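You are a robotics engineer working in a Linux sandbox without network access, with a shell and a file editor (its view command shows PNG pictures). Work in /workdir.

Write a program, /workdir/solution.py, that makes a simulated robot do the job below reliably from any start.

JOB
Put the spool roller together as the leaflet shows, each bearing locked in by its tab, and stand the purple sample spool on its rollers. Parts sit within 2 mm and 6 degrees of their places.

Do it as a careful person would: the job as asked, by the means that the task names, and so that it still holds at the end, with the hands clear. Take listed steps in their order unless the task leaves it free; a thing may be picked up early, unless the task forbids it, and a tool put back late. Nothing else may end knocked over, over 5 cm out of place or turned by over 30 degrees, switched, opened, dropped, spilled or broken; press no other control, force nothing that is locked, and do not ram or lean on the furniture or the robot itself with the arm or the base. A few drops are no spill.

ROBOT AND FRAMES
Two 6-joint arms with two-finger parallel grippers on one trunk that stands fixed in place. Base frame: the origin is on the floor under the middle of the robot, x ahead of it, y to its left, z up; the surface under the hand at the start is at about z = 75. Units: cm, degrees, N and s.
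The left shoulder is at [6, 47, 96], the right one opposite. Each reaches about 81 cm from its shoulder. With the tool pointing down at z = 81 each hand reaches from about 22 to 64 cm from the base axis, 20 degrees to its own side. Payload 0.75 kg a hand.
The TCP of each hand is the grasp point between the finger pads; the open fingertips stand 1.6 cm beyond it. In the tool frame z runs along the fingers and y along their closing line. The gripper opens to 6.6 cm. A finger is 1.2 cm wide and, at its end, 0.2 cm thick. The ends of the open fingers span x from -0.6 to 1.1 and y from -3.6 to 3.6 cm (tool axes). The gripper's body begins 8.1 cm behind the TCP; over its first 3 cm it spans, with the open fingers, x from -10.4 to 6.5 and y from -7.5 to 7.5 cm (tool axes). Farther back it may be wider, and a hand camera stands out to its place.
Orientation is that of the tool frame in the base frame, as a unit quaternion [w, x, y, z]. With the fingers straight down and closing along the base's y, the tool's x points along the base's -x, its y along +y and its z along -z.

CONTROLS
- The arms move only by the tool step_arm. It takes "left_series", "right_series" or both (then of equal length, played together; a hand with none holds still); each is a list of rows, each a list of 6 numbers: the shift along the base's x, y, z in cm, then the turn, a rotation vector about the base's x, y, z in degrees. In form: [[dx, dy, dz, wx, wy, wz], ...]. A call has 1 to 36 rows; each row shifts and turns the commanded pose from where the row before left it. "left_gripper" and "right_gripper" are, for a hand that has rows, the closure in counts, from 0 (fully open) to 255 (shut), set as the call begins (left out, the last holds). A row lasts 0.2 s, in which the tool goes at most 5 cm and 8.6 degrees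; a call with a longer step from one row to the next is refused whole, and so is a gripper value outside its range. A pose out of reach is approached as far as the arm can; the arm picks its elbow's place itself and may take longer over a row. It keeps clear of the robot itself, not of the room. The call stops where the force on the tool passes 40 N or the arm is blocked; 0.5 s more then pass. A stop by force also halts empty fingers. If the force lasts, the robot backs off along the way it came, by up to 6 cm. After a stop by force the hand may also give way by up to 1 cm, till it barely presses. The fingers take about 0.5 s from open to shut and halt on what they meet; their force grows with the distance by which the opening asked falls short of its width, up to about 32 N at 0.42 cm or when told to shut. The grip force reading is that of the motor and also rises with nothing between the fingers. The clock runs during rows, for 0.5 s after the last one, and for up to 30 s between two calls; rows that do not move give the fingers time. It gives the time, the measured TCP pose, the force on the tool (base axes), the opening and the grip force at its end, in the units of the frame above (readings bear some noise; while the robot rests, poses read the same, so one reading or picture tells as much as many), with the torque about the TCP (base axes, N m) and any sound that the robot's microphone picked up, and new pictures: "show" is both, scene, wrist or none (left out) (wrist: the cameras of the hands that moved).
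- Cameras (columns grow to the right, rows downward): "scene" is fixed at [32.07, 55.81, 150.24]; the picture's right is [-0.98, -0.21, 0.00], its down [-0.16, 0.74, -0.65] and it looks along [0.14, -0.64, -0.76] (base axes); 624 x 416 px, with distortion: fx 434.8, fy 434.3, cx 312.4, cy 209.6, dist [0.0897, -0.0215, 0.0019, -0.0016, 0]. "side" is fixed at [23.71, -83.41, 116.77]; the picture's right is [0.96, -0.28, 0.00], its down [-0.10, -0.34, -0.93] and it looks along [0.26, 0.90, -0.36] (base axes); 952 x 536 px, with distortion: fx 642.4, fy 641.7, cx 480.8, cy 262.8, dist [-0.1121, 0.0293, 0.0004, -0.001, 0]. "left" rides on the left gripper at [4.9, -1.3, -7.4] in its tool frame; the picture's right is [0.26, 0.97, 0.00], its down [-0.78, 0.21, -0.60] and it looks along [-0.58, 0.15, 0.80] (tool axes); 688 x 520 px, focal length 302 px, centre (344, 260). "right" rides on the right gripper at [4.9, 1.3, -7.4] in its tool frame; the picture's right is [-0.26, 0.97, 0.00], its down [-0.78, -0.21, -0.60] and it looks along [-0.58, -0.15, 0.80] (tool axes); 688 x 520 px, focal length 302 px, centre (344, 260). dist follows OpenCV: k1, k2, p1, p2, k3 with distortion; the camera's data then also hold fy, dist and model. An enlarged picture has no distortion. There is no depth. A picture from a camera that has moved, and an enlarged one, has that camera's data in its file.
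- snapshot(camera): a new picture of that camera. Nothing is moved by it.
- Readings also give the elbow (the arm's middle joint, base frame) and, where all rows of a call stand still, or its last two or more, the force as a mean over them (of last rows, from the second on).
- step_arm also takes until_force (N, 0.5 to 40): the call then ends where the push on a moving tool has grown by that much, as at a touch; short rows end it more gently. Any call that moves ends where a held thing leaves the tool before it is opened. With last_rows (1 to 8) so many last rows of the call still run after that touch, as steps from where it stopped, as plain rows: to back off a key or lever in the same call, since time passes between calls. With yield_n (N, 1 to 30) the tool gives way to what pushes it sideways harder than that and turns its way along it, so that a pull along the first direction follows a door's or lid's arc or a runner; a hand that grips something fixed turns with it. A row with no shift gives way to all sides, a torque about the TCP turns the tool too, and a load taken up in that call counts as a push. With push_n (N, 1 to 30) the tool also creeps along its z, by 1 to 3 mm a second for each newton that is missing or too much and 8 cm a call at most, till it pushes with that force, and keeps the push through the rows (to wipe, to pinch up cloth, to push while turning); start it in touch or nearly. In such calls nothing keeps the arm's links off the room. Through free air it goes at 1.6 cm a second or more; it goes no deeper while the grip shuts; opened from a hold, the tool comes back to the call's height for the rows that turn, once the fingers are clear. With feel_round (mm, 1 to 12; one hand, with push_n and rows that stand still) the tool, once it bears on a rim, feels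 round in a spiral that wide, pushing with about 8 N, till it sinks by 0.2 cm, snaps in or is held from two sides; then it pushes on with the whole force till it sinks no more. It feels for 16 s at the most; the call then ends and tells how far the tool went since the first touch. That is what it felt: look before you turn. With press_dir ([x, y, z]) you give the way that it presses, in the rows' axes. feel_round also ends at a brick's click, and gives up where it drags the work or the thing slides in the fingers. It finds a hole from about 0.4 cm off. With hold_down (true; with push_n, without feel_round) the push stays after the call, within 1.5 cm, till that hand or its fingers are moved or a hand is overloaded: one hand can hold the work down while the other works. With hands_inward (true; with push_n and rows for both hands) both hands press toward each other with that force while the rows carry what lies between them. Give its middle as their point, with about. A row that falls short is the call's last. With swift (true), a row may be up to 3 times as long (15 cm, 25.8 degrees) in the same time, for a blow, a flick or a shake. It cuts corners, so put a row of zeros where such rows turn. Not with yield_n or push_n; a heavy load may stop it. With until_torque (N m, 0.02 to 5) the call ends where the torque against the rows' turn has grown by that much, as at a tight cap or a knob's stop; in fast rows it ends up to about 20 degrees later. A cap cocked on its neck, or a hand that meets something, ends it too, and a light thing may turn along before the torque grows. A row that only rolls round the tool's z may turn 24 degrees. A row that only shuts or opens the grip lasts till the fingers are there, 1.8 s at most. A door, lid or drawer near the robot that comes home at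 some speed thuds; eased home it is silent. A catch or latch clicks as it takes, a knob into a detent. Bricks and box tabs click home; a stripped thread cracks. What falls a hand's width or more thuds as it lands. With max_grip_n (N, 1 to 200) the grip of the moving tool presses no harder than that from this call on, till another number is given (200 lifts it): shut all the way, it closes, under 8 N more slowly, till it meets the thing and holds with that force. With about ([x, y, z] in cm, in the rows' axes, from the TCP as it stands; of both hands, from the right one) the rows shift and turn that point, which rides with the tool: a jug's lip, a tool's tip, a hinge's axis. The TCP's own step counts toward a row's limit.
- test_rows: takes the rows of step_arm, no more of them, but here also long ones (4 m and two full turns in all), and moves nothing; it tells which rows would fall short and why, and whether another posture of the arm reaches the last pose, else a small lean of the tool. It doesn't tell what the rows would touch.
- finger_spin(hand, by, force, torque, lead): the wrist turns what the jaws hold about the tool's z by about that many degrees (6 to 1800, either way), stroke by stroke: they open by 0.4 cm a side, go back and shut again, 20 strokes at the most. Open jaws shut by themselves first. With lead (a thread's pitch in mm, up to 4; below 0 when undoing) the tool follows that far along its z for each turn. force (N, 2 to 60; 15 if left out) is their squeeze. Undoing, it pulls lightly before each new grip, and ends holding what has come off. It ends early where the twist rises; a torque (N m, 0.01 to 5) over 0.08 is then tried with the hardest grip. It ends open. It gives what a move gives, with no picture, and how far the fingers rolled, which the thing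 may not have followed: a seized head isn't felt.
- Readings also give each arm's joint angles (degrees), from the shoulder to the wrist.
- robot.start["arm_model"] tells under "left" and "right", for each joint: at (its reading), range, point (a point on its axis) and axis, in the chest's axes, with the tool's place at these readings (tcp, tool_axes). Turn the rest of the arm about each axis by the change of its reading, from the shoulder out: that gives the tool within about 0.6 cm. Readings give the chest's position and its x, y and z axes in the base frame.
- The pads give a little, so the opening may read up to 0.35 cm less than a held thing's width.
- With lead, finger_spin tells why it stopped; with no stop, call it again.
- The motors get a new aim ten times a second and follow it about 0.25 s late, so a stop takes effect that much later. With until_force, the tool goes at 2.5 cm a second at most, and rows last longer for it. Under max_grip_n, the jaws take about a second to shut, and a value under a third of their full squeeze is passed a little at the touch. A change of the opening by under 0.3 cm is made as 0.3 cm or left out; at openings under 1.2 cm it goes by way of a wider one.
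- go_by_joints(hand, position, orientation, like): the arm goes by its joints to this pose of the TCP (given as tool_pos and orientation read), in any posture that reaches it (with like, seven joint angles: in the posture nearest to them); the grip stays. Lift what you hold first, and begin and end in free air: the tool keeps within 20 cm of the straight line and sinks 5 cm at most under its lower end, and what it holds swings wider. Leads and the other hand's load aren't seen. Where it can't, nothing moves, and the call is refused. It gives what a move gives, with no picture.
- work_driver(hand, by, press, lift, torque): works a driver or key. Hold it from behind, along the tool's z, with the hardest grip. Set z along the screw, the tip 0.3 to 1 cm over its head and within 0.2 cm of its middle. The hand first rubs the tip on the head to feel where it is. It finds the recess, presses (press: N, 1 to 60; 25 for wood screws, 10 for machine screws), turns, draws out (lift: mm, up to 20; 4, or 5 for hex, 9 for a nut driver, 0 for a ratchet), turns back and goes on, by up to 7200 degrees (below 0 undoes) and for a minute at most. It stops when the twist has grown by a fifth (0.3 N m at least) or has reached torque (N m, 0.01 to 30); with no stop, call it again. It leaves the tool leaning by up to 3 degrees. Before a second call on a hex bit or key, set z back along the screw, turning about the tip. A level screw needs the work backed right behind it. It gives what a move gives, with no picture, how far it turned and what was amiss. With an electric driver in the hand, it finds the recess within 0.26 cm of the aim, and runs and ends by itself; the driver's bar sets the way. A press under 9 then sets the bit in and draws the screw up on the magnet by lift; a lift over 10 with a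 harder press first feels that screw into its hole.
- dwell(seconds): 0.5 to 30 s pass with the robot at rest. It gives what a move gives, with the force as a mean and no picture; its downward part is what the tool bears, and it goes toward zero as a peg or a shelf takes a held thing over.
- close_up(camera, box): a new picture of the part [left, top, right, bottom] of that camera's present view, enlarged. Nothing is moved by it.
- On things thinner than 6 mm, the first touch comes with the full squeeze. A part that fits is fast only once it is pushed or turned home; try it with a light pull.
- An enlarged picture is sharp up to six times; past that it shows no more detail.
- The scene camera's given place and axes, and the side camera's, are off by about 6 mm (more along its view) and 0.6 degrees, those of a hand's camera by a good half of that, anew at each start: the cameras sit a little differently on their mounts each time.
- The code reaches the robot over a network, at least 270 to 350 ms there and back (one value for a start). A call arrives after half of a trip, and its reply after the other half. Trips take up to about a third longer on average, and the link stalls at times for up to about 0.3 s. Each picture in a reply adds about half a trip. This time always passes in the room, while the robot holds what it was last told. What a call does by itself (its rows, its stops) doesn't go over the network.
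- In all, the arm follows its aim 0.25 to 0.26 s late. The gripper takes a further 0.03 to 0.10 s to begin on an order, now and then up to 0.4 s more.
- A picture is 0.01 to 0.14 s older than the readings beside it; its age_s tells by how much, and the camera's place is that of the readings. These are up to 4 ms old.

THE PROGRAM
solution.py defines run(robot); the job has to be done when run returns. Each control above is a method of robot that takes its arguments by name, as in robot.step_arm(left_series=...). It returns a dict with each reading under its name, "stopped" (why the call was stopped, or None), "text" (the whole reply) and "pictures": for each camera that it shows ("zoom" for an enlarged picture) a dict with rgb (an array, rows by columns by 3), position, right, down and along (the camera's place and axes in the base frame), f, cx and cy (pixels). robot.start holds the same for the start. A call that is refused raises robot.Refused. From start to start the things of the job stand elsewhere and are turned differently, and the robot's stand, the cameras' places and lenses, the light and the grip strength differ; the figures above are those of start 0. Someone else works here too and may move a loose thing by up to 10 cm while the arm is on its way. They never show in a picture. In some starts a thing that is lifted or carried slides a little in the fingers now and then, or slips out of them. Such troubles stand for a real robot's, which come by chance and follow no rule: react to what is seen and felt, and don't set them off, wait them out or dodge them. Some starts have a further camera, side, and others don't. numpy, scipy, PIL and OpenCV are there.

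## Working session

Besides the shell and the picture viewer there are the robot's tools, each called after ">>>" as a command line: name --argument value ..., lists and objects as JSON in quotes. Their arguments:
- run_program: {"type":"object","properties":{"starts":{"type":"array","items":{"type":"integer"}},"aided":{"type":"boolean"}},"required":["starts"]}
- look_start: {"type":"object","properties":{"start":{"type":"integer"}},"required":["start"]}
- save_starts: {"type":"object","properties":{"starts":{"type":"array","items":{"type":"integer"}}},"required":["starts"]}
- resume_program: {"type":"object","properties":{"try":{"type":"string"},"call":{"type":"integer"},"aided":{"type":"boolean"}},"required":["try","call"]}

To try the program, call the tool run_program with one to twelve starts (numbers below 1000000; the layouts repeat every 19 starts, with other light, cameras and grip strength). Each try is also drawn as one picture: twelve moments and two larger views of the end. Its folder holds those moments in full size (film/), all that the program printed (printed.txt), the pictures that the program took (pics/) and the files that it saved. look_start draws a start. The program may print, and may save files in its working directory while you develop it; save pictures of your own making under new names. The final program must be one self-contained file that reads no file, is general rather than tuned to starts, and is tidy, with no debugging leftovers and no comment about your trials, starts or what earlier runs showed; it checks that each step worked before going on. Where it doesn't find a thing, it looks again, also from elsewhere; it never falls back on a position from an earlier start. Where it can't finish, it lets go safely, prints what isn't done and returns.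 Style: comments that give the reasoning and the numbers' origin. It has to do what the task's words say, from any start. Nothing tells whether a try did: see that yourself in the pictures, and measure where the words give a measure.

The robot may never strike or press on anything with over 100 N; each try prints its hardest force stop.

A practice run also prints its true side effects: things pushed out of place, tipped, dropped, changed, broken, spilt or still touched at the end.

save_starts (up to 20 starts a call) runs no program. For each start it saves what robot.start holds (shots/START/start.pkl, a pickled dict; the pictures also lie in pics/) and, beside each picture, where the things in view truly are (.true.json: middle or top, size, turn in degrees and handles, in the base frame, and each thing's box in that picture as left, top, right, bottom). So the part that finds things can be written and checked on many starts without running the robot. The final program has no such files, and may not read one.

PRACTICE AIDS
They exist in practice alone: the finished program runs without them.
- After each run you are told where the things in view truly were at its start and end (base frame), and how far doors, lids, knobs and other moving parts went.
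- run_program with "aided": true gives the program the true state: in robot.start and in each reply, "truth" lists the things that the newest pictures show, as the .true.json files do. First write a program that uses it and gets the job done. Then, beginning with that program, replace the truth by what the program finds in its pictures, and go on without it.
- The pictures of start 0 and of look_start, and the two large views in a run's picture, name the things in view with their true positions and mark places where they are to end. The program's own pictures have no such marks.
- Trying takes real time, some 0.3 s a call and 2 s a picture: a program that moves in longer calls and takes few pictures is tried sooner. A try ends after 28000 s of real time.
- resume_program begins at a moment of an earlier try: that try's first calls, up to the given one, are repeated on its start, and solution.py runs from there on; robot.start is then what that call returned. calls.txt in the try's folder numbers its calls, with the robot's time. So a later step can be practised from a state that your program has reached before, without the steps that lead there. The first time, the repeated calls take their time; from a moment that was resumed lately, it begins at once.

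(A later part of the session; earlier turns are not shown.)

```bash
cd /workdir/dev; cat src/70_cell.py src/80_plan.py
```

```text
class Failed(Exception):
    """A step did not work."""


def sight(azimuth, tilt):
    """The way from a thing to a camera that stands at that azimuth, tilt degrees off the vertical."""
    return rot((0, 0, azimuth)) @ rot((0, tilt, 0)) @ UP


class Bench:
    """Both arms and what is known of the things on the bench: moving, looking and finding."""

    def __init__(self, robot):
        self.robot = robot
        self.arms = self.left, self.right = Arm(robot, 'left'), Arm(robot, 'right')
        self.things, self.trays, self.walls = [], [], [(STAND, np.eye(4))]

    def all(self, kind):
        return [thing for thing in self.things if thing.kind is kind]

    def other(self, arm):
        return self.right if arm is self.left else self.left

    def bodies(self, *without):
        skip = [*without] + [arm.held for arm in self.arms]
        fixtures = [(shape, tray @ T) for tray, members in zip(self.trays, FIXTURES) for shape, T in members]
        return [(t.shape, t.T) for t in self.things if t not in skip] + fixtures + self.walls

    def floor(self, point):
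        """The height of what lies under a point: a tray, or else the bench."""
        inside = [np.abs(carry(inv(tray), point)[:2] - (0, TRAY_Y)) < (10, 16.5) for tray in self.trays]
        return TRAY_FLOOR if not self.trays or np.all(inside, axis=1).any() else TABLE

    def front(self):
        """The trays' near edge; the bench ends 2 cm before it."""
        return min([tray[0, 3] for tray in self.trays] or [23]) - 10.2

    def travel(self, arm, goal, alone=True):
        """Go up, across by the joints and down to goal, no higher than clearance needs; an empty hand opens."""
        other = self.other(arm)
        if alone and norm(other.tool[:2, 3] - goal[:2, 3]) < 45:
            self.park(other)
        start, others = arm.tool, self.bodies() + other.body(other.tool, other.gap)
        gap, ways = arm.gap if arm.held else OPEN, []
        for height in min(start[2, 3], goal[2, 3]) + np.array([0, 2, 4, 7, 10, 14, 19, 25]):
            high_start, high_goal = (shifted(T, UP * max(0, height - T[2, 3])) for T in (start, goal))
            a, b = arm.joints_for(high_start), arm.joints_for(high_goal)
            n = math.ceil(max(np.abs(b - a).max() / 8, norm(high_goal[:3, 3] - high_start[:3, 3]) / 2, 1))
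            path = arm.line(high_start) if high_start[2, 3] > start[2, 3] else []
            path += [a + (b - a) * (i + 1) / n for i in range(n)]
            path += arm.line(goal, high_goal) if high_goal[2, 3] > goal[2, 3] else []
            short = 0.0
            for T in map(arm.tool_at, path):
                # The arm trails its aim by a good centimetre at speed; near the ends it is slow.
                wanted = min(1.5, 0.3 * norm(T[:3, 3] - start[:3, 3]), 0.3 * norm(T[:3, 3] - goal[:3, 3]))
                short += wanted - clearance(arm.body(T, gap), others, wanted) if wanted > 0.1 else 0
            ways.append((short, path))
            if short < 0.01:
                break
        arm.follow(min(ways, key=lambda way: way[0])[1], 3.0 if arm.held else 4.0, rest=3, gap=None if arm.held else OPEN)
        if np.abs(arm.aim - arm.q - arm.droop(arm.q)).max() > 3:
            arm.take_aim()
            arm.move(goal)

    def park(self, arm):
        goal = pose(DOWN, (27, 36 * arm.side, 103))
        if norm(arm.tool[:3, 3] - goal[:3, 3]) > 3:
            self.travel(arm, goal, alone=False)

    def view(self, arm, target, way, distance):
        """Bring the camera to about that way from target, which then shows just past the fingertips.

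        Gives False if the arm can't.
        """
        eye = arm.mount[:3, 3]
        line = unit(np.array([PAD_X, 0, 6.0]) - eye)
        poses = []
        for yaw, pitch, roll in itertools.product(range(-180, 180, 20), range(-30, 51, 10), (-25, 0, 25)):
            R = rot((0, 0, yaw)) @ rot((0, -pitch, 0)) @ rot((roll, 0, 0)) @ DOWN
            T = pose(R, target - R @ (eye + line * distance))
            off = angle(-R @ line, way)
            if off < 35 and T[2, 3] > TABLE + 10:
                poses.append((off + 0.1 * abs(roll) + 0.04 * np.abs(arm.joints_for(T) - arm.q).max(), T))
        others = self.bodies()
        for _, T in sorted(poses, key=lambda p: p[0]):
            if arm.room(T) > 2 and clearance(arm.body(T, OPEN), others, 3) >= 3:
                self.travel(arm, T)
                return True
        return False

    def blockers(self, arm, picture, *without):
        """What may hide a thing from this arm's camera."""
        other = self.other(arm)
        return picture.fingers + self.bodies(*without) + other.body(other.tool, other.gap)

    def rested(self, kind, T, info):
        """A pose seen, made exact by the floor that the part rests on, unless it leans on something."""
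        level = kind.settled(T, self.floor(carry(T, kind.shape.centre)))
        fused, misfit = fuse(level, spread([2, 2, 0.07, 1, 1, 20]), T, info)
        return fused if misfit < 4 else T

    def look(self, arm, thing, reach, picture=None):
        """Find a loose thing again within reach of where it was, from where the arm is."""
        kind = thing.kind
        picture = picture or arm.picture(thing.centre, kind.shape.radius + 0.3 + reach)
        others = self.blockers(arm, picture, thing)
        guesses = [about(thing.centre, (0, 0, yaw)) @ T for yaw in (0, -10, 10)
                   for T in (thing.T, kind.settled(thing.T, self.floor(thing.centre)))]
        T, info, share = picture.match(kind, guesses, reach, others)
        if share < SURE or picture.in_view(kind.shape, T, others) < 0.25:
            return False
        thing.T = self.rested(kind, T, info)
        return True

    def look_round(self, arm, thing):
        """Find a thing again, and its tray and neighbours, which the fingers have to pass."""
        picture = arm.picture(thing.centre, thing.shape.radius + 4)
        for i, members in enumerate(FIXTURES):
            if norm(carry(self.trays[i], (0, TRAY_Y, 0)) - thing.centre) < 15:
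                holders = joined(TAB, [member for member in members if member[0] is not TRAY])
                others = picture.fingers + [(t.shape, t.T) for t in self.things]
                T, info, share = picture.match(holders, self.trays[i:i + 1], 0.8, others, 1)
                if share > 0.6:
                    self.trays[i] = level(fuse(self.trays[i], spread([0.4, 0.4, 0.05, 0.3, 0.3, 1]), T, info)[0], TRAY_FLOOR)
        for near in self.things:
            if near is not thing and near.seat is None and norm(near.centre - thing.centre) < thing.shape.radius + near.shape.radius + 2:
                self.look(arm, near, 0.8, picture)
        return self.look(arm, thing, 1.2)

    def vantage(self, arm, T, shape, U, *without):
        """T, or a pose beside it, from which the camera sees enough of a shape at U past fingers and load."""
        others, gap, seen = self.bodies(), arm.gap if arm.held else OPEN, []
        for by in [(0, 0, 0)] + [(*p, r / 3) for r in (3, 6, 9) for p in polygon(0, r, 8)]:
            V = shifted(T, by)
            if not seen or (arm.room(V) > 0 and clearance(arm.body(V, gap), others, 0.7) >= 0.7):
                hiding = arm.fingers(V, gap) + arm.load(V) + self.bodies(*without)
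                seen.append((View(V @ arm.mount).in_view(shape, U, hiding), V))
                if seen[-1][0] > 0.4:
                    break
        return max(seen, key=lambda s: s[0])[1]

    def recognise(self, arm, kind, poses, reach):
        """Take an enlarged picture of a likely place, and note the part if it is there."""
        picture = arm.picture(carry(poses[0], kind.shape.centre), kind.shape.radius + reach)
        others = self.blockers(arm, picture)
        T, info, share = picture.match(kind, poses, reach, others)
        if kind is BASE and share > 0.6:
            # Only the square hole tells the base's two ends apart.
            T, info, share = picture.best_fit(kind.shape, [T @ pose((0, 0, a)) for a in (0, 90, 180, 270)], LOOSE, others)
        if share < SURE or picture.in_view(kind.shape, T, others) < 0.65:
            return None
        if picture.coloured(kind, T, others) < (0.25 if kind.painted else 0.55):
            return None
        T = self.rested(kind, T, info) if self.trays else T
        if clearance([(kind.shape, shifted(T, 0.2 * UP))], [(t.shape, t.T) for t in self.things], 0.1) < -0.25:
            return None
        self.things.append(Thing(kind, T))
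        return self.things[-1]

    def scan(self, arm, target, kinds, radius=13):
        """Look for the missing parts of these kinds in a picture round target."""
        picture = arm.picture(target, radius)

        def wanted(place):
            # The floor of the room, in front of the bench, is reddish too.
            return (self.front() - 2 < place[0] and norm((place - target)[:2]) < radius
                    and not picture.hidden(place[None], self.blockers(arm, picture))[0])

        for kind in kinds:
            if len(self.all(kind)) >= PARTS[kind]:
                continue
            for place in picture.candidates(kind, self.floor(target)):
                if len(self.all(kind)) >= PARTS[kind] or not wanted(place):
                    continue
                place[2] = self.floor(place)
                others = self.blockers(arm, picture)
                T, _, share = picture.match(kind, kind.poses(place), 0.6 * kind.shape.radius + 0.4, others)
                if share > 0.55 and picture.coloured(kind, T, others) > (0.1 if kind.painted else 0.5):
                    place = np.r_[carry(T, kind.shape.centre)[:2], place[2]]
                    self.recognise(arm, kind, [T] + kind.poses(place), 0.3 * kind.shape.radius + 0.5)

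    def missing(self, kinds=PARTS):
        return [kind for kind in kinds if len(self.all(kind)) < PARTS[kind]]

    def hunt(self, kinds, targets, radius=13, distance=30, rounds=4):
        """Look at these places, from a new side in each round, till no part of these kinds is missing."""
        for turn, target in itertools.product(range(rounds), targets):
            if not self.missing(kinds):
                break
            for arm in sorted(self.arms, key=lambda arm: (bool(arm.held), norm(target - arm.shoulder))):
                home = math.atan2(*(arm.shoulder - target)[1::-1]) / RAD
                way = sight(home + arm.side * (10, 170, 80, -70)[turn % 4], (25, 15, 25, 20)[turn % 4])
                if self.view(arm, target, way, distance):
                    self.scan(arm, target, kinds, radius)
                    break
        return not self.missing(kinds)

    def find_again(self, thing):
        """Hunt for a thing that is not where it was: there first, then in wider and wider rings."""
        self.things.remove(thing)
        middle, known = np.r_[thing.centre[:2], TABLE + 1], list(self.things)
        for radius, count in ((0, 1), (9, 4), (20, 8)):
            targets = [middle + np.r_[p, 0] for p in polygon(0, radius, count)]
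            if self.hunt([thing.kind], targets, rounds=2):
                found, = (t for t in self.things if t not in known)
                thing.T = found.T
                self.things[self.things.index(found)] = thing
                return
        raise Failed(f'a {thing.kind.name} is not to be found')

    def calibrate(self):
        """Find the two frames, and from many views of them what each arm's readings are off by."""
        targets = [np.array([x, y, TABLE + 3.0]) for x, y in ((42, 14), (42, -18), (50, 0), (34, 0), (42, 28), (42, -32))]
        if not self.hunt([FRAME], targets, radius=22, distance=40):
            raise Failed('the two side frames are not to be found')
        frames = sorted(self.all(FRAME), key=lambda frame: -frame.centre[1])
        calibration, marks = Calibration(self.arms), {}
        # Eight views with the hand turned and tilted in all ways fix an arm's errors; a view of
        # the other arm's frame then puts both arms into the same world.
        own = ((0, 30, 24), (50, 20, 19), (100, 40, 26), (75, 5, 22), (30, 50, 24), (-20, 10, 30), (-70, 25, 22), (-120, 10, 20))
        for arm, frame, views in ((self.left, frames[0], own), (self.right, frames[1], own),
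                                  (self.right, frames[0], ((0, 35, 36), (-30, 40, 40))),
                                  (self.left, frames[1], ((0, 35, 36), (-30, 40, 40)))):
            good = 0
            for turn, tilt, distance in views * 2:
                if good == len(views):
                    break
                home = math.atan2(*(arm.shoulder - frame.centre)[1::-1]) / RAD
                if not self.view(arm, frame.centre, sight(home - arm.side * turn, tilt), distance):
                    continue
                reach = 3.5 if good < 2 else 1.2
                picture = arm.picture(frame.centre, 5.3 + reach)
                others = picture.fingers + [(FRAME_HOLDER, frame.T)] * (good >= 2)
                turned = [about(frame.centre, (0, 0, yaw)) @ frame.T for yaw in (-10, -5, 0, 5, 10)]
                T, _, share = picture.match(FRAME, turned, reach, picture.fingers, 3)
                T, info, share = picture.fit(FRAME.shape, T, spread([1, 1, 1, 4, 4, 4]),
                                             picture.fingers + [(FRAME_HOLDER, T)], 5)
                if share < SURE:
                    before = frame.centre
                    self.find_again(frame)
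                    if norm(frame.centre - before) > (4 if good < 2 else 1):
                        marks.pop(frame, None)
                    continue
                if frame not in marks:
                    marks[frame] = calibration.add_mark(FRAME.settled(T, TRAY_FLOOR))
                calibration.add_view(arm, marks[frame], picture.camera, T, info, spread([0.015] * 3 + [0.08] * 3))
                calibration.solve()
                for thing, mark in marks.items():
                    thing.T = calibration.marks[mark][0]
                good += 1
                if views is own and good in (6, 8):
                    self.view_fingers(arm, calibration, 3.0 if good == 6 else OPEN)
            if good < len(views) // 2:
                raise Failed(f'the {arm.name} camera has too few good views of a frame')
        self.trays = [level(frame.T, TRAY_FLOOR) for frame in frames]
        self.walls.append((CLUTTER, pose(at=(max(tray[0, 3] for tray in self.trays), 0, 0))))

    def view_fingers(self, arm, calibration, gap):
        """The fingertips in the picture tell where the camera sits on the hand."""
        if gap < OPEN:
            arm.grip(gap)
        picture = arm.picture(carry(arm.tool, (0.3, 0, 0.6)), max(2.4, 0.375 * gap + 1))
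        T, info, share = picture.fit(fingertips_shape(arm.gap), arm.tool, spread([0.15] * 3 + [0.4] * 3), reach=12)
        if share > 0.8:
            calibration.add_view(arm, None, picture.camera, T, info, spread([0.01, 0.01, 0.03, 0.4, 0.4, 0.4]))
            calibration.solve()

    def survey(self):
        """Find all parts: on the trays, and the base between them."""
        between = (self.trays[0][:3, 3] + self.trays[1][:3, 3]) / 2
        for tray in self.trays[::-1]:
            self.hunt(PARTS, [carry(tray, (0, y, 1)) for y in (21, 9)], rounds=1)
        self.hunt([BASE], [between + (x, y, 1) for x, y in ((6, 0), (14, 0), (6, 7), (6, -7))], 18, 34)
        targets = [carry(tray, (x, y, 1)) for tray in self.trays[::-1] for x, y in ((0, 10), (0, 22))]
        if not self.hunt(PARTS, targets):
            self.hunt(PARTS, [t + (x, 0, 0) for t in targets + [between] for x in (-9, 9)], rounds=2)
        if self.missing():
            raise Failed('not to be found: ' + ', '.join(kind.name for kind in self.missing()))


HOVER = 7.0


def strain(arm, T):
    """How awkward a tool pose is: by its lean, the camera's slant and the room that the joints have left."""
    lean = angle(T[:3, 2], -UP)
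    room = min(arm.room(T), arm.room(shifted(T, 4 * UP))) if lean < 62 else -1
    if room < 0:
        return math.inf
    slant = angle(T[:3, :3] @ ((PAD_X, 0, 2) - arm.mount[:3, 3]), -UP)
    return (lean / 30) ** 2 + max(0, slant - 50) / 15 + 0.3 * max(0, 10 - room) - 0.02 * arm.side * T[1, 3] + 1


def crowding(arm, T, gap, others):
    """A cost for how near the hand comes to other things at T, and where it hovers behind that."""
    cost, back = 0.0, back_off(T, HOVER)
    for bodies, least, wanted in ((arm.fingers(T, gap), 0.04, 0.35), (arm.bulk(T), 0.3, 1.3),
                                  (arm.fingers(back, OPEN) + arm.bulk(back), 0.3, 1.0)):
        room = clearance(bodies, others, wanted)
        if room < least:
            return math.inf
        cost += 3 * ((wanted - room) / (wanted - least)) ** 2
    return cost


def best_stance(arm, kind, poses, grasp, others, limit=math.inf):
    """The cheapest way under limit to have a grasp on a part at one of the poses: (cost, index, turn)."""
    found = [(strain(arm, T @ turn @ grasp.pose), i, turn) for i, T in enumerate(poses) for turn in TURNS[kind]
             if T[2, :3] @ turn[:3, :3] @ grasp.pose[:3, 2] < -0.45]
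    best = (limit, None, None)
    for cost, i, turn in sorted(found, key=lambda f: f[0]):
        if cost >= best[0]:
            break
        cost += crowding(arm, poses[i] @ turn @ grasp.pose, grasp.gap, others)
        if cost < best[0]:
            best = (cost, i, turn)
    return best


Plan = collections.namedtuple('Plan', 'cost arm thing grasp')


def takes(bench, things):
    """All ways to take one of the things, the cheapest first."""
    found = []
    for thing, arm in itertools.product(things, bench.arms):
        others = bench.bodies(thing)
        for grasp in GRASPS[thing.kind]:
            cost, _, turn = best_stance(arm, thing.kind, [thing.T], grasp, others)
            if turn is not None:
                cost += grasp.cost + 0.003 * np.abs(arm.joints_for(thing.T @ turn @ grasp.pose) - arm.q).max()
                found.append(Plan(cost, arm, thing, grasp._replace(pose=turn @ grasp.pose)))
    return sorted(found, key=lambda take: take.cost)


def best_plan(bench, options, goals):
    """The cheapest of these ways to take a thing with which it can be put at one of the goals, or None."""
    best, limit = None, math.inf
    for take in options:
        if take.cost >= limit:
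            break
        cost, i, _ = best_stance(take.arm, take.thing.kind, goals, take.grasp, bench.bodies(take.thing), limit - take.cost)
        if i is not None:
            limit = take.cost + cost
            best = take._replace(cost=limit)
    return best


def free_spots(bench, thing, rests=1):
    """Poses in which the thing could lie clear of all else: on the trays, or on the bench between them."""
    middle = (bench.trays[0][:3, 3] + bench.trays[1][:3, 3]) / 2
    places = [carry(tray, (x, y, 0)) for y in (3.1, 15) for x in (0, -3, 3, -6, 6) for tray in bench.trays[::-1]]
    places += [np.r_[middle[:2] + (x, y), TABLE] for x in (-2, -5, 2, 6, 10) for y in (-8.8, 8.8, 0, -3, 3)]
    others, front = bench.bodies(thing), bench.front()
    return [T for place in places for T in thing.kind.poses(place, 30, rests) if carry(T, thing.shape.skin)[:, 0].min() > front
            and clearance([(thing.shape, shifted(T, 0.45 * UP))], others, 0.4) >= 0.4]


def relay_plan(bench, things, goals):
    """Where no grasp suits both ends: a way to put a thing down so that one does, as (plan, spot)."""
    found = []
    for thing in things:
        options, now = takes(bench, [thing])[:12], thing.T
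        for spot in free_spots(bench, thing) if options else []:
            first = best_plan(bench, options, [spot])
            thing.T = spot
            second = first and best_plan(bench, takes(bench, [thing]), goals)
            thing.T = now
            if second:
                found.append((first._replace(cost=first.cost + second.cost), spot))
            if len(found) >= 5:
                break
        if found:
            return min(found, key=lambda f: f[0].cost)
    return None, None


class Place:
    """Where a part belongs, in the base's axes; its anchors are the places of the parts that hold it."""

    def __init__(self, kind, T, anchors):
        self.kind, self.T, self.anchors, self.thing = kind, T, anchors, None


CRADLE_Y, BEARING_Y, TAB_Y, TAB_Z = 1.5, 0.2, 0.75, 2.8


def leaflet(base):
    """The places of all parts, in the leaflet's order and in the groups that are built together."""
    frames = [Place(FRAME, flip @ pose(at=(0, SLOT_Y, SLOT_FLOOR)), [base]) for flip in FLIPS]
    rollers = [Place(ROLLER, pose(at=(x, 0, SLOT_FLOOR + SEAT_Z)), frames) for x in (-SEAT_X, SEAT_X)]
    bearings = [[Place(BEARING, frame.T @ pose(at=(m * x, CRADLE_Y, SEAT_Z)), [frame]) for frame, m in zip(frames, (1, -1))]
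                for x in (-SEAT_X, SEAT_X)]
    tabs = [Place(TAB, frame.T @ pose(at=(x, TAB_Y, TAB_Z)), [frame]) for frame in frames for x in (-SEAT_X, SEAT_X)]
    guide = Place(GUIDE, pose(at=(HOLE_X, 0, SLOT_FLOOR)), [base])
    spool = Place(SPOOL, pose(at=(0, 0, SLOT_FLOOR + SEAT_Z + math.sqrt((6.6 + 0.9) ** 2 - SEAT_X ** 2))), frames + rollers)
    return [frames, rollers, *bearings, tabs, [guide], [spool]]
```

```bash
cd /workdir/dev; for f in build.sh dbg.py quiet.py dev.py e13.py e14.py off.py olddev.py e9.py e11.py e12.py x.py; do echo "#### $f"; cat $f; done
```

```text
#### build.sh
#!/bin/sh
# usage: build.sh [dev tail files]
cd /workdir/dev; cat src/*.py > lib.py; cat lib.py "$@" > ../solution.py
#### dbg.py
import pickle, time
np.set_printoptions(precision=2, suppress=True, linewidth=170)
def draw(pic,items,others=(),im=None,col=(0,255,0)):
    if im is None: im=np.uint8((pic.rgb[:,:,::-1]/255.)**.75*255).copy()
    for shape,T in items:
        P,u,n=pic.outline(shape,T,others)
        for p,m in zip(u-0.5,n):
            t=np.array([m[1],-m[0]])*1.2
            cv2.line(im,tuple(np.int32((p-t)*16)),tuple(np.int32((p+t)*16)),col,1,cv2.LINE_AA,4)
    return im
#### quiet.py
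_log=open('log.txt','a',buffering=1)
_print=print
def print(*a): _print(*a,file=_log)
#### dev.py
# ---- dev helpers
import traceback
class Proxy:
    def __init__(s,robot): s.r=robot; s.start=robot.start; s.Refused=robot.Refused; s.n=0; s.t=0
    def __getattr__(s,k):
        f=getattr(s.r,k)
        def g(**a):
            s.n+=1; r=f(**a); s.t=r.get('t',s.t); return r
        return g
KINDS={k.name:k for k in PARTS}
NP=[0]; LAST={}
def keep(name,pic,items=(),others=(),raw=False):
    NP[0]+=1; n=f'p{NP[0]:03d}_{name}'
    cv2.imwrite(n+'.jpg',draw(pic,items,others),[1,88])
    if raw: cv2.imwrite(n+'.png',pic.rgb[:,:,::-1]); pickle.dump(dict(f=pic.f,cx=pic.centre[0],cy=pic.centre[1],camera=pic.camera,fingers=[T for _,T in pic.fingers],T=[T for _,T in items]),open(n+'.pkl','wb'))
    return n
def checkpoint(b,name):
    ix=lambda t: b.things.index(t) if t in b.things else None
    pickle.dump(dict(n=b.robot.n,arms=[dict(errors=a.errors,aim=a.aim,sag=a.sag,drawn=a.drawn_mount,held=ix(a.held),hold=getattr(a,'hold',None),q=a.q) for a in b.arms],
        things=[(t.kind.name,t.T,t.seat) for t in b.things],trays=b.trays),open(f'cp_{name}.pkl','wb'))
    print('CHECKPOINT',name,'call',b.robot.n,'t %.0f cpu %.0f'%(b.robot.t,time.process_time()))
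def restore(cls,robot,path):
    d=pickle.load(open(path,'rb')); robot.n=d['n']
    pics={a:dict(right=(1,0,0),down=(0,1,0),along=(0,0,1),position=(0,0,0)) for a in('left','right')}
    robot.start=dict(robot.start,pictures=pics); b=cls(robot)
    b.things=[Thing(KINDS[k],T) for k,T,c in d['things']]; b.trays=d['trays']; b.lay_fixtures()
    for t,x in zip(b.things,d['things']): t.seat=x[2]
    for a,s in zip(b.arms,d['arms']):
        a.drawn_mount=s['drawn']; a.set_errors(s['errors']); a.aim=s['aim']; a.sag=s['sag']; a.hold=s['hold']; a.held=None if s['held'] is None else b.things[s['held']]; a.q=s['q']
    return b
def wrap(cls,name,after):
    f=getattr(cls,name)
    def g(self,*a,**k):
        r=f(self,*a,**k); after(self,r,*a,**k); return r
    setattr(cls,name,g)
def _bf(pic,r,shape,starts,cov,others): LAST.update(pic=pic,shape=shape,T=r[0],share=r[2],others=others)
wrap(Picture,'best_fit',_bf)
def last(name,raw=False):
    L=LAST; return 'share %.2f view %.2f '%(L['share'],L['pic'].in_view(L['shape'],L['T'],L['others']))+keep(name,L['pic'],[(L['shape'],L['T'])],L['others'],raw)
wrap(Bench,'recognise',lambda b,r,arm,kind,*a: print('recognise',arm.name,kind.name,'YES' if r else 'no',carry(LAST['T'],kind.shape.centre),'col %.2f'%LAST['pic'].coloured(kind,LAST['T'],LAST['others']),last('rec_'+kind.name+('_y' if r else '_n'))))
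wrap(Bench,'scan',lambda b,r,arm,target,*a: print('scan',arm.name,target,'t %.0f cpu %.0f'%(b.robot.t,time.process_time()),[k.name for k in b.missing()]))
wrap(Calibration,'solve',lambda c,r: print('cal',c.views[-1][0].name,c.views[-1][2],'mis %.1f max %.1f'%(r[-1],r.max())))
wrap(Bench,'view',lambda b,r,arm,target,way,d: r or print('no view',arm.name,target,way,d))
#### e13.py
def run(robot):
    b=Bench(Proxy(robot))
    try:
        for a in b.arms: a.take_aim()
        for a in b.arms: b.park(a)
        b.calibrate(); print([a.errors for a in b.arms]); checkpoint(b,'cal'); b.survey()
    except Exception: print(traceback.format_exc())
    for a in b.arms: b.park(a)
    checkpoint(b,'survey')
    for t in b.things: print('thing',t.kind.name,t.centre,t.T[2,:3],round(heading(t.T)))
#### e14.py
def run(robot):
    b=Bench(robot); out=[]
    for a in b.arms: a.take_aim()
    b.park(b.left); arm=b.right
    for name,R,gap in (('a',DOWN,6.6),('b',rot((0,0,90))@DOWN,6.6),('c',rot((0,0,90))@DOWN,2.5),('d',DOWN,2.5),('e',rot((0,0,45))@DOWN,2.5)):
        T=pose(R,(38,-30,104)); arm.follow([arm.joints_for(T)],4,rest=3,gap=gap)
        for cam in ('side','scene'):
            raw=robot.snapshot(camera=cam)['pictures'][cam]; C=camera_pose(raw)
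            p=carry(inv(C),carry(arm.tool,(0,0,-9))); u=p[:2]/p[2]*raw['f']+[raw['cx'],raw['cy']]; h=15*raw['f']/p[2]; H,W=raw['rgb'].shape[:2]
            box=[int(max(0,u[0]-h)),int(max(0,u[1]-h)),int(min(W,u[0]+h)),int(min(H,u[1]+h))]
            try: z=robot.close_up(camera=cam,box=box)['pictures']['zoom']
            except Exception as e: print(e); continue
            out.append((name,cam,z,arm.read_pose.copy(),arm.gap))
    pickle.dump(out,open('hand.pkl','wb'))
#### off.py
# offline planner check on the survey checkpoints
import sys,pickle,glob,time; sys.path.insert(0,'/workdir/dev')
from lib import *
np.set_printoptions(precision=1,suppress=True,linewidth=170)
KINDS={k.name:k for k in PARTS}
START=pickle.load(open('/workdir/shots/0/start.pkl','rb'))
class R: start=START
def load(path,cls=Bench):
    d=pickle.load(open(path,'rb')); b=cls(R())
    b.things=[Thing(KINDS[k],T) for k,T,c in d['things']]; b.trays=d['trays']
    b.walls.append((CLUTTER, pose(at=(max(tray[0, 3] for tray in b.trays), 0, 0))))
    for a,s in zip(b.arms,d['arms']): a.drawn_mount=s['drawn']; a.set_errors(s['errors']); a.q=s['q']
    return b
CPS={int(p.split('start')[1].split('/')[0])%19:p for p in sorted(glob.glob('/workdir/runs/01[67]*/cp_survey.pkl'))}
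def rehearse(b,T):
    base=b.all(BASE)[0]; base.T=T; out=[]
    for st in leaflet(Place(BASE,np.eye(4),[])):
        for _ in st:
            free=[p for p in st if not p.thing]; kind=st[0].kind; loose=[t for t in b.all(kind) if t.seat is None]
            goals=[T@p.T for p in free]; pl=best_plan(b,takes(b,loose),goals)
            if pl is None:
                t0=time.time(); pl,spot=relay_plan(b,loose,goals)
                if pl:
                    out.append('[relay %s %.1f w%.1f lean %d to %s %ds]'%(pl.arm.name[0],pl.cost,pl.grasp.width,angle((pl.thing.T@pl.grasp.pose)[:3,2],-UP),spot[:2,3],time.time()-t0)); pl.thing.T=spot; pl=best_plan(b,takes(b,[pl.thing]),goals)
            if pl is None:
                th,p=loose[0],free[0]; out.append(kind.name[:2]+':NONE')
            else:
                th=pl.thing; c,i,turn=best_stance(pl.arm,kind,goals,pl.grasp,b.bodies(th)); p=free[i]
                out.append('%s%s%.0f(%d/%d)'%(kind.name[:2],pl.arm.name[0].upper(),pl.cost,angle((th.T@pl.grasp.pose)[:3,2],-UP),angle((goals[i]@turn@pl.grasp.pose)[:3,2],-UP)))
            p.thing=th; th.seat=p.T; th.T=T@p.T
    return ' '.join(out)
if __name__=='__main__':
  for l in map(int,sys.argv[1:]) if sys.argv[1:] else sorted(CPS):
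    b=load(CPS[l]); t=time.time(); base=b.all(BASE)[0]
    mid=(b.trays[0][:3,3]+b.trays[1][:3,3])/2; x=min(t[0,3] for t in b.trays)-3.4
    goals=[pose((0,0,h),(max(x,34),mid[1]-np.clip(mid[1],-1.5,1.5),TABLE)) for h in (0,)]
    pl=best_plan(b,takes(b,[base]),goals) or relay_plan(b,[base],goals); print(l,'base',base.T[:2,3],round(heading(base.T)),'->',goals[0][:2,3],(pl.arm.name,round(pl.cost,1),round(angle(pl.grasp.pose[:3,2],-UP))) if isinstance(pl,Plan) else ('relay',pl[0] and (pl[0].cost,pl[1][:2,3],heading(pl[1]))))
    print('   ',rehearse(b,goals[0]),'%.0fs'%(time.time()-t),flush=True)
#### olddev.py
# ---- dev helpers
class Proxy:
    def __init__(s,robot): s.r=robot; s.start=robot.start; s.Refused=robot.Refused; s.n=0
    def __getattr__(s,k):
        f=getattr(s.r,k)
        def g(**a):
            s.n+=1; return f(**a)
        return g
KINDS={k.name:k for k in (FRAME,ROLLER,BEARING,TAB,GUIDE,SPOOL,BASE)}
MOVES=[]
_play=Arm.play
def play(self,aims,gap=None,**o):
    q0=self.q.copy(); a0=self.aim.copy()
    try: _play(self,aims,gap,**o)
    finally: MOVES.append((self.name,a0,np.array(aims),q0,self.q.copy(),self.reply['t'],self.force))
Arm.play=play
NP=[0]
def keep(name,pic,items=(),others=()):
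    NP[0]+=1; n=f'p{NP[0]:03d}_{name}'
    cv2.imwrite(n+'.jpg',draw(pic,items,others),[1,90]); return n
def savepic(name,pic,**extra):
    cv2.imwrite(name+'.png',pic.rgb[:,:,::-1]); pickle.dump(dict(f=pic.f,cx=pic.centre[0],cy=pic.centre[1],camera=pic.camera,fingers=[T for _,T in pic.fingers],**extra),open(name+'.pkl','wb'))
def checkpoint(cell,name,**extra):
    pickle.dump(dict(n=cell.arms[0].robot.n,arms=[dict(errors=a.errors,aim=a.aim,sag=a.sag,drawn=a.drawn_mount,held=cell.things.index(a.held) if a.held else None,hold=getattr(a,'hold',None)) for a in cell.arms],
        things=[(t.kind.name,t.T,t.cov) for t in cell.things],trays=cell.trays,extra=extra),open(f'cp_{name}.pkl','wb'))
    pickle.dump(MOVES,open('moves.pkl','wb')); print('CHECKPOINT',name,'call',cell.arms[0].robot.n)
def restore(robot,path):
    d=pickle.load(open(path,'rb')); robot.n=d['n']
    pics={a:dict(right=(1,0,0),down=(0,1,0),along=(0,0,1),position=(0,0,0)) for a in('left','right')}
    robot.start=dict(robot.start,pictures=pics); cell=Cell(robot)
    cell.things=[Thing(KINDS[k],T,c) for k,T,c in d['things']]; set_trays(cell,d['trays'])
    for a,s in zip(cell.arms,d['arms']):
        a.drawn_mount=s['drawn']; a.set_errors(s['errors']); a.aim=s['aim']; a.sag=s['sag']; a.hold=s['hold']; a.held=None if s['held'] is None else cell.things[s['held']]
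    return cell,d['extra']
def set_trays(cell,trays):
    cell.trays=trays; cell.fixtures=[(s,W@pose(at=(x*side,y,0))) for W,side in zip(trays,(1,-1)) for s,x,y in FIXTURES+[GUIDE_HOLDER if side>0 else SPOOL_RAILS]]
def from_truth(t):
    n=t['name']; c=np.array(t['centre'],float); y=t['yaw']
    if n=='side frame': return FRAME,pose((0,0,y-90),(*c[:2],75.4))@pose(at=(0,-.67,0))
    if n=='roller base': return BASE,pose((0,0,y+90),(*c[:2],75))
    if n=='roller': return ROLLER,pose((0,0,y+90),c)
    if n=='small bearing': return BEARING,pose((0,0,y+90),c)
    if n=='sample spool': return SPOOL,pose((0,0,y+90),c)
    if n=='filament guide': return GUIDE,pose((0,0,y+90),(*c[:2],75.4))
    if n=='locking tab': return TAB,pose((0,0,y+90),(*c[:2],75.4))
def calibrate(cell,truth):
    arms=cell.arms; cal=Calibration(arms)
    for arm in arms: arm.take_aim()
    for arm in arms: cell.park(arm)
    fr=sorted([t for t in truth if t['name']=='side frame'],key=lambda t:-t['centre'][1]); trays=[]
    for arm,t in zip(arms,fr):
        s=arm.side; W=from_truth(t)[1]; mark=None; n=0
        out=math.atan2(*(W[:2,3]-arm.shoulder[:2])[::-1])/RAD
        for dy,pitch,dist in ((0,10,24),(-50,0,19),(-100,20,26),(-75,-15,22),(-30,35,24),(20,-10,30),(70,5,22),(120,-10,20)):
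            for k in (0,8,16,24,-8,-16,-24):
                T=cell.view_pose(arm,carry(W,FRAME.shape.centre),out+s*dy,pitch+k,dist)
                if arm.room(T)>2 and T[2,3]>(84 if s>0 else 86): break
            else: continue
            arm.follow([arm.joints_for(T)],speed=4,rest=3)
            pic=arm.picture(carry(W,FRAME.shape.centre),8 if n<2 else 6.3)
            S=pic.search(FRAME,[nudge(W,np.array([0,0,0,0,0,y])) for y in ((-8,-4,0,4,8) if n<2 else (0,))],3.5 if n<2 else 1.5,keep=1)[0]
            for reach in (10,5):
                S,info,share=pic.fit(FRAME.shape,S,spread([1,1,1,4,4,4]),pic.fingers+[(FRAME_HOLDER,S)],reach=reach)
            if mark is None: mark=cal.add_mark(S,TRAY_FLOOR)
            cal.add_view(arm,mark,pic.camera,S,info,spread([.015,.015,.015,.08,.08,.08])); mis=cal.solve(); W=cal.marks[mark][0]; n+=1
        for gap in (3.0,6.6):
            arm.grip(gap); pic=arm.picture(carry(arm.tool,(0.3,0,0.6)),max(2.4,gap/2*.75+1))
            T,info,share=pic.fit(fingertips_shape(arm.gap),arm.tool,spread([.15,.15,.15,.4,.4,.4]),reach=12)
            print('fingers',round(share,2),apart(T,arm.tool))
            if share>.8: cal.add_view(arm,None,pic.camera,T,info,spread([.01,.01,.03,.4,.4,.4])); mis=cal.solve()
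        print(mis,arm.errors); cell.park(arm)
    set_trays(cell,[m[0] for m in cal.marks])
    for t in truth:
        r=from_truth(t)
        if r: cell.things.append(Thing(r[0],r[1],spread([.5,.5,.05,1,1,3])))
    # carry each arm's drift from the truth over to the things on its side
    for th in cell.things:
        k=0 if th.T[1,3]>(fr[0]['centre'][1]+fr[1]['centre'][1])/2-3 else 1
        th.T=cell.trays[k]@inv(from_truth(fr[k])[1])@th.T
def nearest(cell,kind,side):
    return sorted([t for t in cell.things if t.kind is kind],key=lambda t:-side*t.T[1,3])
def seek(cell,arm,thing,name='seek',reach=1.5):
    pic=arm.picture(thing.centre,thing.shape.radius+reach)
    oth=cell.blockers(arm,pic,thing)
    S=pic.search(thing.kind,[nudge(thing.T,np.array([0,0,0,0,0,y])) for y in (-4,0,4)],reach,oth,keep=1)[0]
    d=apart(S,thing.T); thing.T=S; thing.cov=spread([.15,.15,.05,1,1,3]); sh=cell.look(arm,thing,picture=pic)
    print(name,thing.kind.name,'search',d,'fit',apart(thing.T,S),round(sh,2),keep(name,pic,[(thing.shape,thing.T)],oth))
def relook(cell,arm,thing,name='look',**k):
    T0=thing.T; pic=arm.picture(thing.centre,thing.shape.radius+.6); sh=cell.look(arm,thing,picture=pic,**k)
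    print(name,thing.kind.name,apart(thing.T,T0),round(sh,2),'sd',np.sqrt(np.diag(thing.cov)),keep(name,pic,[(thing.shape,thing.T)],cell.blockers(arm,pic,thing)))
def inhand(cell,arm,name='hand',sig=(.15,.04,.15,2,5,2)):
    th=arm.held; T0=arm.tool@arm.hold; pic=arm.picture(carry(T0,th.shape.centre),th.shape.radius+.5); T0=arm.tool@arm.hold
    T,info,sh=pic.fit(th.shape,T0,spread(sig,T0,arm.tool@pose(at=(PAD_X,0,1.3))),pic.fingers,reach=12)
    H=inv(arm.tool)@T; print(name,apart(H,arm.hold),round(sh,2),keep(name,pic,[(th.shape,T)],pic.fingers)); arm.hold=H; th.T=T
def pick(cell,arm,thing,G,width,slack=1.0,lift=3.0):
    cell.travel(arm,back_off(thing.T@G,7),gap=OPEN); seek(cell,arm,thing); relook(cell,arm,thing)
    T=thing.T@G; print('clear',clearance(arm.body(T,width+slack),cell.bodies()),clearance(arm.body(T,width+.2),cell.bodies()),'room',arm.room(T))
    arm.move(back_off(T,1.8),gap=width+slack); arm.settle(back_off(T,1.8),.08); arm.move(T,speed=1); arm.settle(T,.06)
    e=apart(arm.tool,T); arm.grip(0,4); print('at',e,'shut',apart(arm.tool,T),'gap',arm.gap,arm.reply[arm.name+'_grasp_force'])
    arm.held=thing; arm.hold=inv(G); arm.hold=inv(arm.tool)@thing.T
    arm.move(shifted(arm.tool,UP*lift),speed=.8); inhand(cell,arm)
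def witness(cell,arm,point,r=3,name='wit'):
    pic=arm.picture(point,r); return keep(name,pic)
def where(arm,goal): return apart(inv(goal)@arm.tool@arm.hold,np.eye(4))
def release(cell,arm,gap,way=None,by=5):
    th=arm.held; th.T=arm.tool@arm.hold; th.cov=spread([.1,.1,.1,2,2,2]); arm.play([arm.q+arm.droop(arm.q)]*2); arm.grip(gap); arm.held=None
    arm.move(back_off(arm.tool,by) if way is None else shifted(arm.tool,way*by),speed=1.5)
#### e9.py
def run(robot):
    robot=Proxy(robot); cell,_=restore(robot,'/workdir/runs/011_start9/cp_hoverrollerleft.pkl')
    for a in cell.arms: a.sag*=0
    base=nearest(cell,BASE,1)[0]; fl,fr=nearest(cell,FRAME,1)
    for arm in cell.arms:
        s=arm.side; other=cell.arms[s>0]
        ro=arm.held or nearest(cell,ROLLER,s)[0]
        if s<0:
            if ro.T[1,1]<0: ro.T=ro.T@pose((0,0,180))
            cell.travel(other,cell.view_pose(other,base.centre+[0,0,3],60*s,40,40))
            pick(cell,arm,ro,grasp_pose(np.zeros(3),np.array([-s,0,0]),-UP,0.45),1.8,1.5)
        def goal():
            a=carry(fl.T,(-s*SEAT_X,0,SEAT_Z)); b=carry(fr.T,(s*SEAT_X,0,SEAT_Z)); y=unit(a-b); x=unit(np.cross(y,UP))
            return pose(np.array([x,y,np.cross(x,y)]).T,(a+b)/2)
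        def tool(up,th=0,dy=0): return goal()@about((0,-3*s,0),(th*s,0,0),(0,dy*s,up))@inv(arm.hold)
        if s<0: cell.travel(arm,tool(5)); inhand(cell,arm); relook(cell,arm,fl)
        pt=carry(arm.hold,(0,-3*s,-1.3))
        arm.move(tool(3.3,9,.15)); arm.settle(tool(3.3,9,.15),.1,pt,3); print('over',where(arm,goal()))
        for a in ((2.3,9,.15),(2.3,9,-.15),(2.1,0,-.15),(1.0,0,-.05),(0,0,0)):
            glide(arm,[tool(*a)]); print(a,apart(arm.tool,tool(*a)),arm.force,sound(arm))
        inhand(cell,arm)
        release(cell,arm,2.8,UP,6); relook(cell,arm,ro); relook(cell,arm,fl); relook(cell,arm,fr); relook(cell,arm,base); print('seated',apart(inv(goal())@ro.T,np.eye(4)))
        cell.travel(arm,cell.view_pose(arm,base.centre+[0,0,3],-60*s,40,40))
        checkpoint(cell,'roller'+arm.name)
    for arm,frame,cam in ((cell.arms[0],fl,1),(cell.arms[1],fr,1)):
        s=arm.side; other=cell.arms[s>0]
        be=[b for b in nearest(cell,BEARING,s)[:2]]; be=max(be,key=lambda b:b.T[0,3])
        if be.T[1,1]*s<0: be.T=be.T@pose((0,0,180))
        lean=25; ahead=np.array([0,-math.sin(lean*RAD),-math.cos(lean*RAD)])
        G=grasp_pose(np.array([0,.4,0]),np.array([cam,0,0.]),ahead,.35)
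        seat=lambda y,up=0: frame.T@pose(at=(s*SEAT_X,y,SEAT_Z+up))
        cell.travel(other,cell.view_pose(other,seat(1)[:3,3]+[3,0,0],75*s,35,38))
        pick(cell,arm,be,G,2.2,1.2)
        tool=lambda y,up: seat(y,up)@inv(arm.hold)
        cell.travel(arm,tool(3,3)); inhand(cell,arm); relook(cell,arm,frame); print('clear',[round(clearance(arm.fingers(tool(y,0),2.5),cell.bodies()),2) for y in (1.3,1.4,1.5,1.6)])
        arm.move(tool(1.9,.5)); arm.settle(tool(1.9,.5),.1,tries=3); print('over',where(arm,seat(0)))
        glide(arm,[tool(1.45,.2),tool(1.45,-.1)]); print('down',where(arm,seat(0)),arm.force); witness(cell,other,seat(1)[:3,3],4)
        inhand(cell,arm); release(cell,arm,3.0,None,3.5); relook(cell,arm,be); print('on cradle',apart(inv(seat(0))@be.T,np.eye(4)))
        checkpoint(cell,'cradle'+arm.name)
        lean=45; ahead=np.array([0,-math.sin(lean*RAD),-math.cos(lean*RAD)])
        P=grasp_pose(np.array([0,.35,0]),np.array([cam,0,0.]),ahead,0)@pose(at=(.5*cam,0,0))
        arm.move(seat(2.4,1.5)@P,gap=.8); relook(cell,arm,frame); arm.move(seat(1.9)@P); arm.settle(seat(1.9)@P,.1,tries=3)
        tip=lambda: carry(inv(seat(0))@arm.tool@inv(P),np.zeros(3))
        for y in (1.4,1.0,.6,.2):
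            glide(arm,[seat(y)@P]); print(y,tip(),arm.force,sound(arm))
        witness(cell,other,seat(1)[:3,3],4); witness(cell,arm,seat(.5)[:3,3],2.5)
        for y in (-.1,-.4):
            glide(arm,[seat(y)@P]); print(y,tip(),arm.force,sound(arm))
        glide(arm,[seat(1.5,.3)@P,seat(3,2.5)@P],1.5); be.T=seat(.4); be.cov=spread([.05,.2,.05,2,2,2],be.T)
        relook(cell,arm,frame,drift=(.3,.3,.05,1,1,2)); be.T=seat(.3); relook(cell,arm,be); print('pushed',apart(inv(seat(0))@be.T,np.eye(4)))
        cell.travel(arm,cell.view_pose(arm,base.centre+[0,0,3],-60*s,40,40))
        base.T=frame.T@inv(pose((0,0,90-90*s),(0,s*SLOT_Y,.53)))
        o=fr if s>0 else fl; o.T=base.T@pose((0,0,90+90*s),(0,-s*SLOT_Y,.53))
        checkpoint(cell,'bearing'+arm.name)
#### e11.py
def run(robot):
    robot=Proxy(robot); cell,_=restore(robot,'/workdir/runs/013_start9/cp_prepush.pkl')
    base=nearest(cell,BASE,1)[0]; frames=nearest(cell,FRAME,1); bes=sorted([t for t in cell.things if t.kind is BEARING and t.T[2,3]>78],key=lambda t:-t.T[1,3])
    lean=48; ahead=np.array([0,-math.sin(lean*RAD),-math.cos(lean*RAD)]); cl=np.cross([1,0,0],ahead)
    seat=lambda k,y,up=0: frames[k].T@pose(at=((1-2*k)*SEAT_X,y,SEAT_Z+up))
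    Ps=[]
    for k,arm in enumerate(cell.arms):
        c=[grasp_pose(np.array([0,.35+.1,-.11]),m*cl,ahead,0) for m in (1,-1)]; print([arm.room(seat(k,.2)@P) for P in c],[clearance(arm.fingers(seat(k,.15)@P,0),cell.bodies(*cell.things)+[(FRAME.shape,frames[k].T)]) for P in c])
        Ps.append(max(c,key=lambda P:-abs(arm.joints_for(seat(k,.2)@P)[5])))
    def lookb(k):
        arm=cell.arms[k]; relook(cell,arm,frames[k],drift=(.3,.3,.05,1,1,2)); be=bes[k]; pic=arm.picture(seat(k,.6)[:3,3],2.0); res=[]
        for y in (.2,.45,.7,.95):
            T,info,sh=pic.fit(be.shape,seat(k,y),spread([.03,.15,.03,2,2,2],seat(k,y)),cell.blockers(arm,pic,be),reach=8); res.append((round(float(sh),2),round(float(carry(inv(seat(k,0)),T[:3,3])[1]),2),T))
        be.T=max(res,key=lambda r:r[0])[2]; print('bearing',[r[:2] for r in res],keep('be',pic,[(be.shape,be.T)],cell.blockers(arm,pic,be)))
    for k,arm in enumerate(cell.arms):
        arm.move(shifted(arm.tool,frames[k].T[:3,:3]@(0,2.5,2))); arm.move(seat(k,4,2.5)@Ps[k],gap=OPEN); lookb(k)
        arm.move(seat(k,2.5,1)@Ps[k],gap=0); arm.move(seat(k,1.3)@Ps[k]); arm.settle(seat(k,1.3)@Ps[k],.1,tries=3)
    checkpoint(cell,'prepush')
    tip=lambda k: carry(inv(seat(k,0))@cell.arms[k].tool@inv(Ps[k]),np.zeros(3))
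    def go(goals): both(cell,[[a.aim+(g-a.aim)*min(1,(i+1)/3) for i in range(4)] for a,g in zip(cell.arms,goals)])
    off=np.zeros((2,3))
    for y,f in ((.9,0),(.6,0),(.4,0),(.2,0),(.1,0),(0,0),(0,1),(0,2),(0,4),(0,6),(0,9),(0,12)):
        goals=[]
        for k,arm in enumerate(cell.arms):
            T=seat(k,y)@pose(at=off[k])@Ps[k]; q=arm.joints_for(T); _,axes,points=arm.links(q); tq=np.cross(axes,seat(k,.5)[:3,3]-points)@(-f*frames[k].T[:3,1])
            way=np.sign(arm.joints_for(seat(k,y-.5)@Ps[k])-arm.joints_for(seat(k,y)@Ps[k]))
            goals.append(q+arm.droop(q)+tq/STIFFNESS+DEAD_BAND*way)
        go(goals)
        print(y,f,tip(0),tip(1),'sum %.2f'%(tip(0)[1]+tip(1)[1]),cell.arms[0].force,cell.arms[1].force,sound(cell.arms[0]))
        for k in (0,1): off[k]-=tip(k)*[.8,0,.5]
        if (y,f) in((.2,0),(0,12)): [witness(cell,a,seat(k,.5)[:3,3],2.5) for k,a in enumerate(cell.arms)]
    go([a.q+a.droop(a.q) for a in cell.arms])
    print('eased',tip(0),tip(1))
    for k,arm in enumerate(cell.arms): arm.move(shifted(arm.tool,frames[k].T[:3,:3]@(0,1,.3)),speed=.5)
    for k,arm in enumerate(cell.arms): arm.move(seat(k,4,2.5)@Ps[k]); arm.grip(OPEN); lookb(k)
    checkpoint(cell,'pushed')
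#### e12.py
def run(robot):
    robot=Proxy(robot); cell,_=restore(robot,'/workdir/runs/014_start9/cp_pushed.pkl')
    base=nearest(cell,BASE,1)[0]; frames=nearest(cell,FRAME,1)
    base.T=frames[0].T@inv(pose(at=(0,SLOT_Y,.53)))
    for a in cell.arms: cell.park(a)
    offs=[(0,0),(0,.08),(0,-.08),(.08,0),(-.08,0),(0,.16),(0,-.16),(.16,0),(-.16,0),(.1,.1),(0,.25),(.25,0)]
    for k,arm in enumerate(cell.arms):
        s=arm.side; frame=frames[k]
        tab=max(nearest(cell,TAB,s)[:2],key=lambda b:b.T[0,3])
        if tab.T[1,1]*s<0: tab.T=tab.T@pose((0,0,180))
        if k==0: G=grasp_pose(np.array([0,0,3.0]),np.array([0,1.,0]),-UP,.4); w=1.2
        else: G=grasp_pose(np.array([0,0,3.0]),np.array([1.,0,0]),np.array([0,-math.sin(.26),-math.cos(.26)]),.4); w=2.2
        pick(cell,arm,tab,G,w,1.2)
        goal=lambda: frame.T@pose(at=(s*SEAT_X,.75,2.8))
        cell.travel(arm,shifted(goal(),UP*3.5)@inv(arm.hold)); inhand(cell,arm); relook(cell,arm,frame)
        pecks(cell,arm,frame,goal,2.2,offs)
        release(cell,arm,w+1,None,4); relook(cell,arm,frame); relook(cell,arm,tab); print('seated',apart(inv(goal())@tab.T,np.eye(4)))
        cell.park(arm); checkpoint(cell,'tab'+arm.name)
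    arm=cell.arms[0]; g=nearest(cell,GUIDE,1)[0]
    G=grasp_pose(np.array([0,0,3.6]),np.array([1.,0,0]),-UP,.9)
    pick(cell,arm,g,G,1.0,1.2)
    goal=lambda: base.T@pose(at=(HOLE_X,0,.53))
    cell.travel(arm,shifted(goal(),UP*6)@inv(arm.hold)); inhand(cell,arm); relook(cell,arm,base,drift=(.3,.3,.05,1,1,2)); checkpoint(cell,'guidehover')
    print('clear',clearance(arm.fingers(goal()@inv(arm.hold),1.6),cell.bodies()))
    pecks(cell,arm,base,goal,.9,offs)
    release(cell,arm,1.8,None,4); relook(cell,arm,g); print('seated',apart(inv(goal())@g.T,np.eye(4)))
    cell.park(arm); checkpoint(cell,'guide')
#### x.py
def sound(arm): 
    t=arm.reply['text']; return [l for l in t.split('\n') if any(w in l.lower() for w in ('click','sound','hear','thud','snap'))]
def about(pivot,turn,by=(0,0,0)): return pose(turn,np.add(pivot,by))@pose(at=-np.array(pivot,float))
def glide(arm,Ts,speed=.25,learn=0,rest=1):
    path=[];T0=arm.tool
    for T in Ts: path+=arm.line(T,T0); T0=T
    arm.follow(path,speed=speed,learn=learn,rest=rest)
def both(cell,aimss):
    o={}
    for arm,aims in zip(cell.arms,aimss):
        poses=[arm.links(q)[0] for q in [arm.aim]+list(aims)]; o[arm.name+'_series']=[apart(b,a).tolist() for a,b in zip(poses,poses[1:])]; arm.aim=np.array(aims[-1])
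    r=cell.arms[0].robot.step_arm(**o)
    for arm in cell.arms: arm.read(r)
    if r['stopped']: print('STOPPED',r['stopped'])
def pressaim(arm,T,force,point):
    q=arm.joints_for(T); _,axes,points=arm.links(q); tq=np.cross(axes,point-points)@force
    return q+arm.droop(q)+tq/STIFFNESS+DEAD_BAND*np.clip(tq/STIFFNESS/DEAD_BAND,-1,1)
def pecks(cell,arm,ref,goal,rim,offsets):
    tool=lambda v: goal()@pose(at=v)@inv(arm.hold); pt=arm.hold[:3,3]; at=lambda: carry(inv(goal())@arm.tool,pt)
    for i,(x,y) in enumerate(offsets):
        if i%2==0:
            arm.move(tool((0,0,rim+1.2))); inhand(cell,arm); relook(cell,arm,ref,drift=(.15,.15,.03,.5,.5,1))
        arm.move(tool((x,y,rim+.6)),speed=1); glide(arm,[tool((x,y,rim+.2))]); a=at()
        glide(arm,[tool((x,y,rim-.2))]); b=at(); glide(arm,[tool((x,y,rim-.6))]); c=at()
        print('peck',(x,y),a,b,c,'IN' if c[2]<rim-.35 else 'rim',arm.force)
        glide(arm,[tool((c[0],c[1],rim+.4))],.5)
    arm.move(tool((0,0,rim+1.2))); inhand(cell,arm); relook(cell,arm,ref,drift=(.15,.15,.03,.5,.5,1))
    for k in range(6):
        arm.move(tool((0,0,rim+.6)),speed=1); glide(arm,[tool((0,0,rim-.6))]); c=at(); print('final',c)
        if c[2]<rim-.35: break
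    else: return
    glide(arm,[tool((0,0,0))],.5); print('down',at(),arm.force,sound(arm))
    for f in (3,8): arm.press(arm.tool,-UP*f,goal()[:3,3]); print('F',f,at(),arm.force,sound(arm))
```

```bash
cd /workdir; ls; ls runs | tr '\n' ' '; ls *.png tmp 2>/dev/null | head -50; ls runs/017_start38 | head -30; nproc; free -g
```

```text
dev
pics
runs
shots
solution.py
start0
t.py
002_start0 003_start0 004_start1 004_start5 005_start1 005_start5 006_start0 006_start1 006_start8 007_start9 008_start19 008_start20 008_start21 008_start22 008_start23 008_start25 008_start26 008_start27 008_start29 008_start30 008_start31 008_start32 009_start9 010_start9 011_start9 012_start9 013_start9 014_start9 015_start9 016_start1 016_start4 017_start38 017_start40 017_start41 017_start44 017_start45 017_start46 017_start49 017_start50 017_start51 017_start52 017_start53 017_start54 018_start0 calls.txt
cp_cal.pkl
cp_survey.pkl
film
film.png
log.txt
p001_rec_frame_n.jpg
p002_rec_frame_n.jpg
p003_rec_frame_n.jpg
p004_rec_frame_n.jpg
p005_rec_frame_n.jpg
p006_rec_frame_n.jpg
p007_rec_frame_y.jpg
p008_rec_frame_n.jpg
p009_rec_frame_n.jpg
p010_rec_frame_y.jpg
p011_rec_spool_y.jpg
p012_rec_tab_y.jpg
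p013_rec_tab_y.jpg
p014_rec_tab_n.jpg
p015_rec_tab_n.jpg
p016_rec_roller_y.jpg
p017_rec_bearing_n.jpg
p018_rec_bearing_y.jpg
p019_rec_bearing_n.jpg
p020_rec_tab_y.jpg
p021_rec_tab_n.jpg
p022_rec_guide_y.jpg
p023_rec_roller_n.jpg
p024_rec_tab_y.jpg
2
               total        used        free      shared  buff/cache   available
Mem:               3           0           3           0           0           3
Swap:              0           0           0
```

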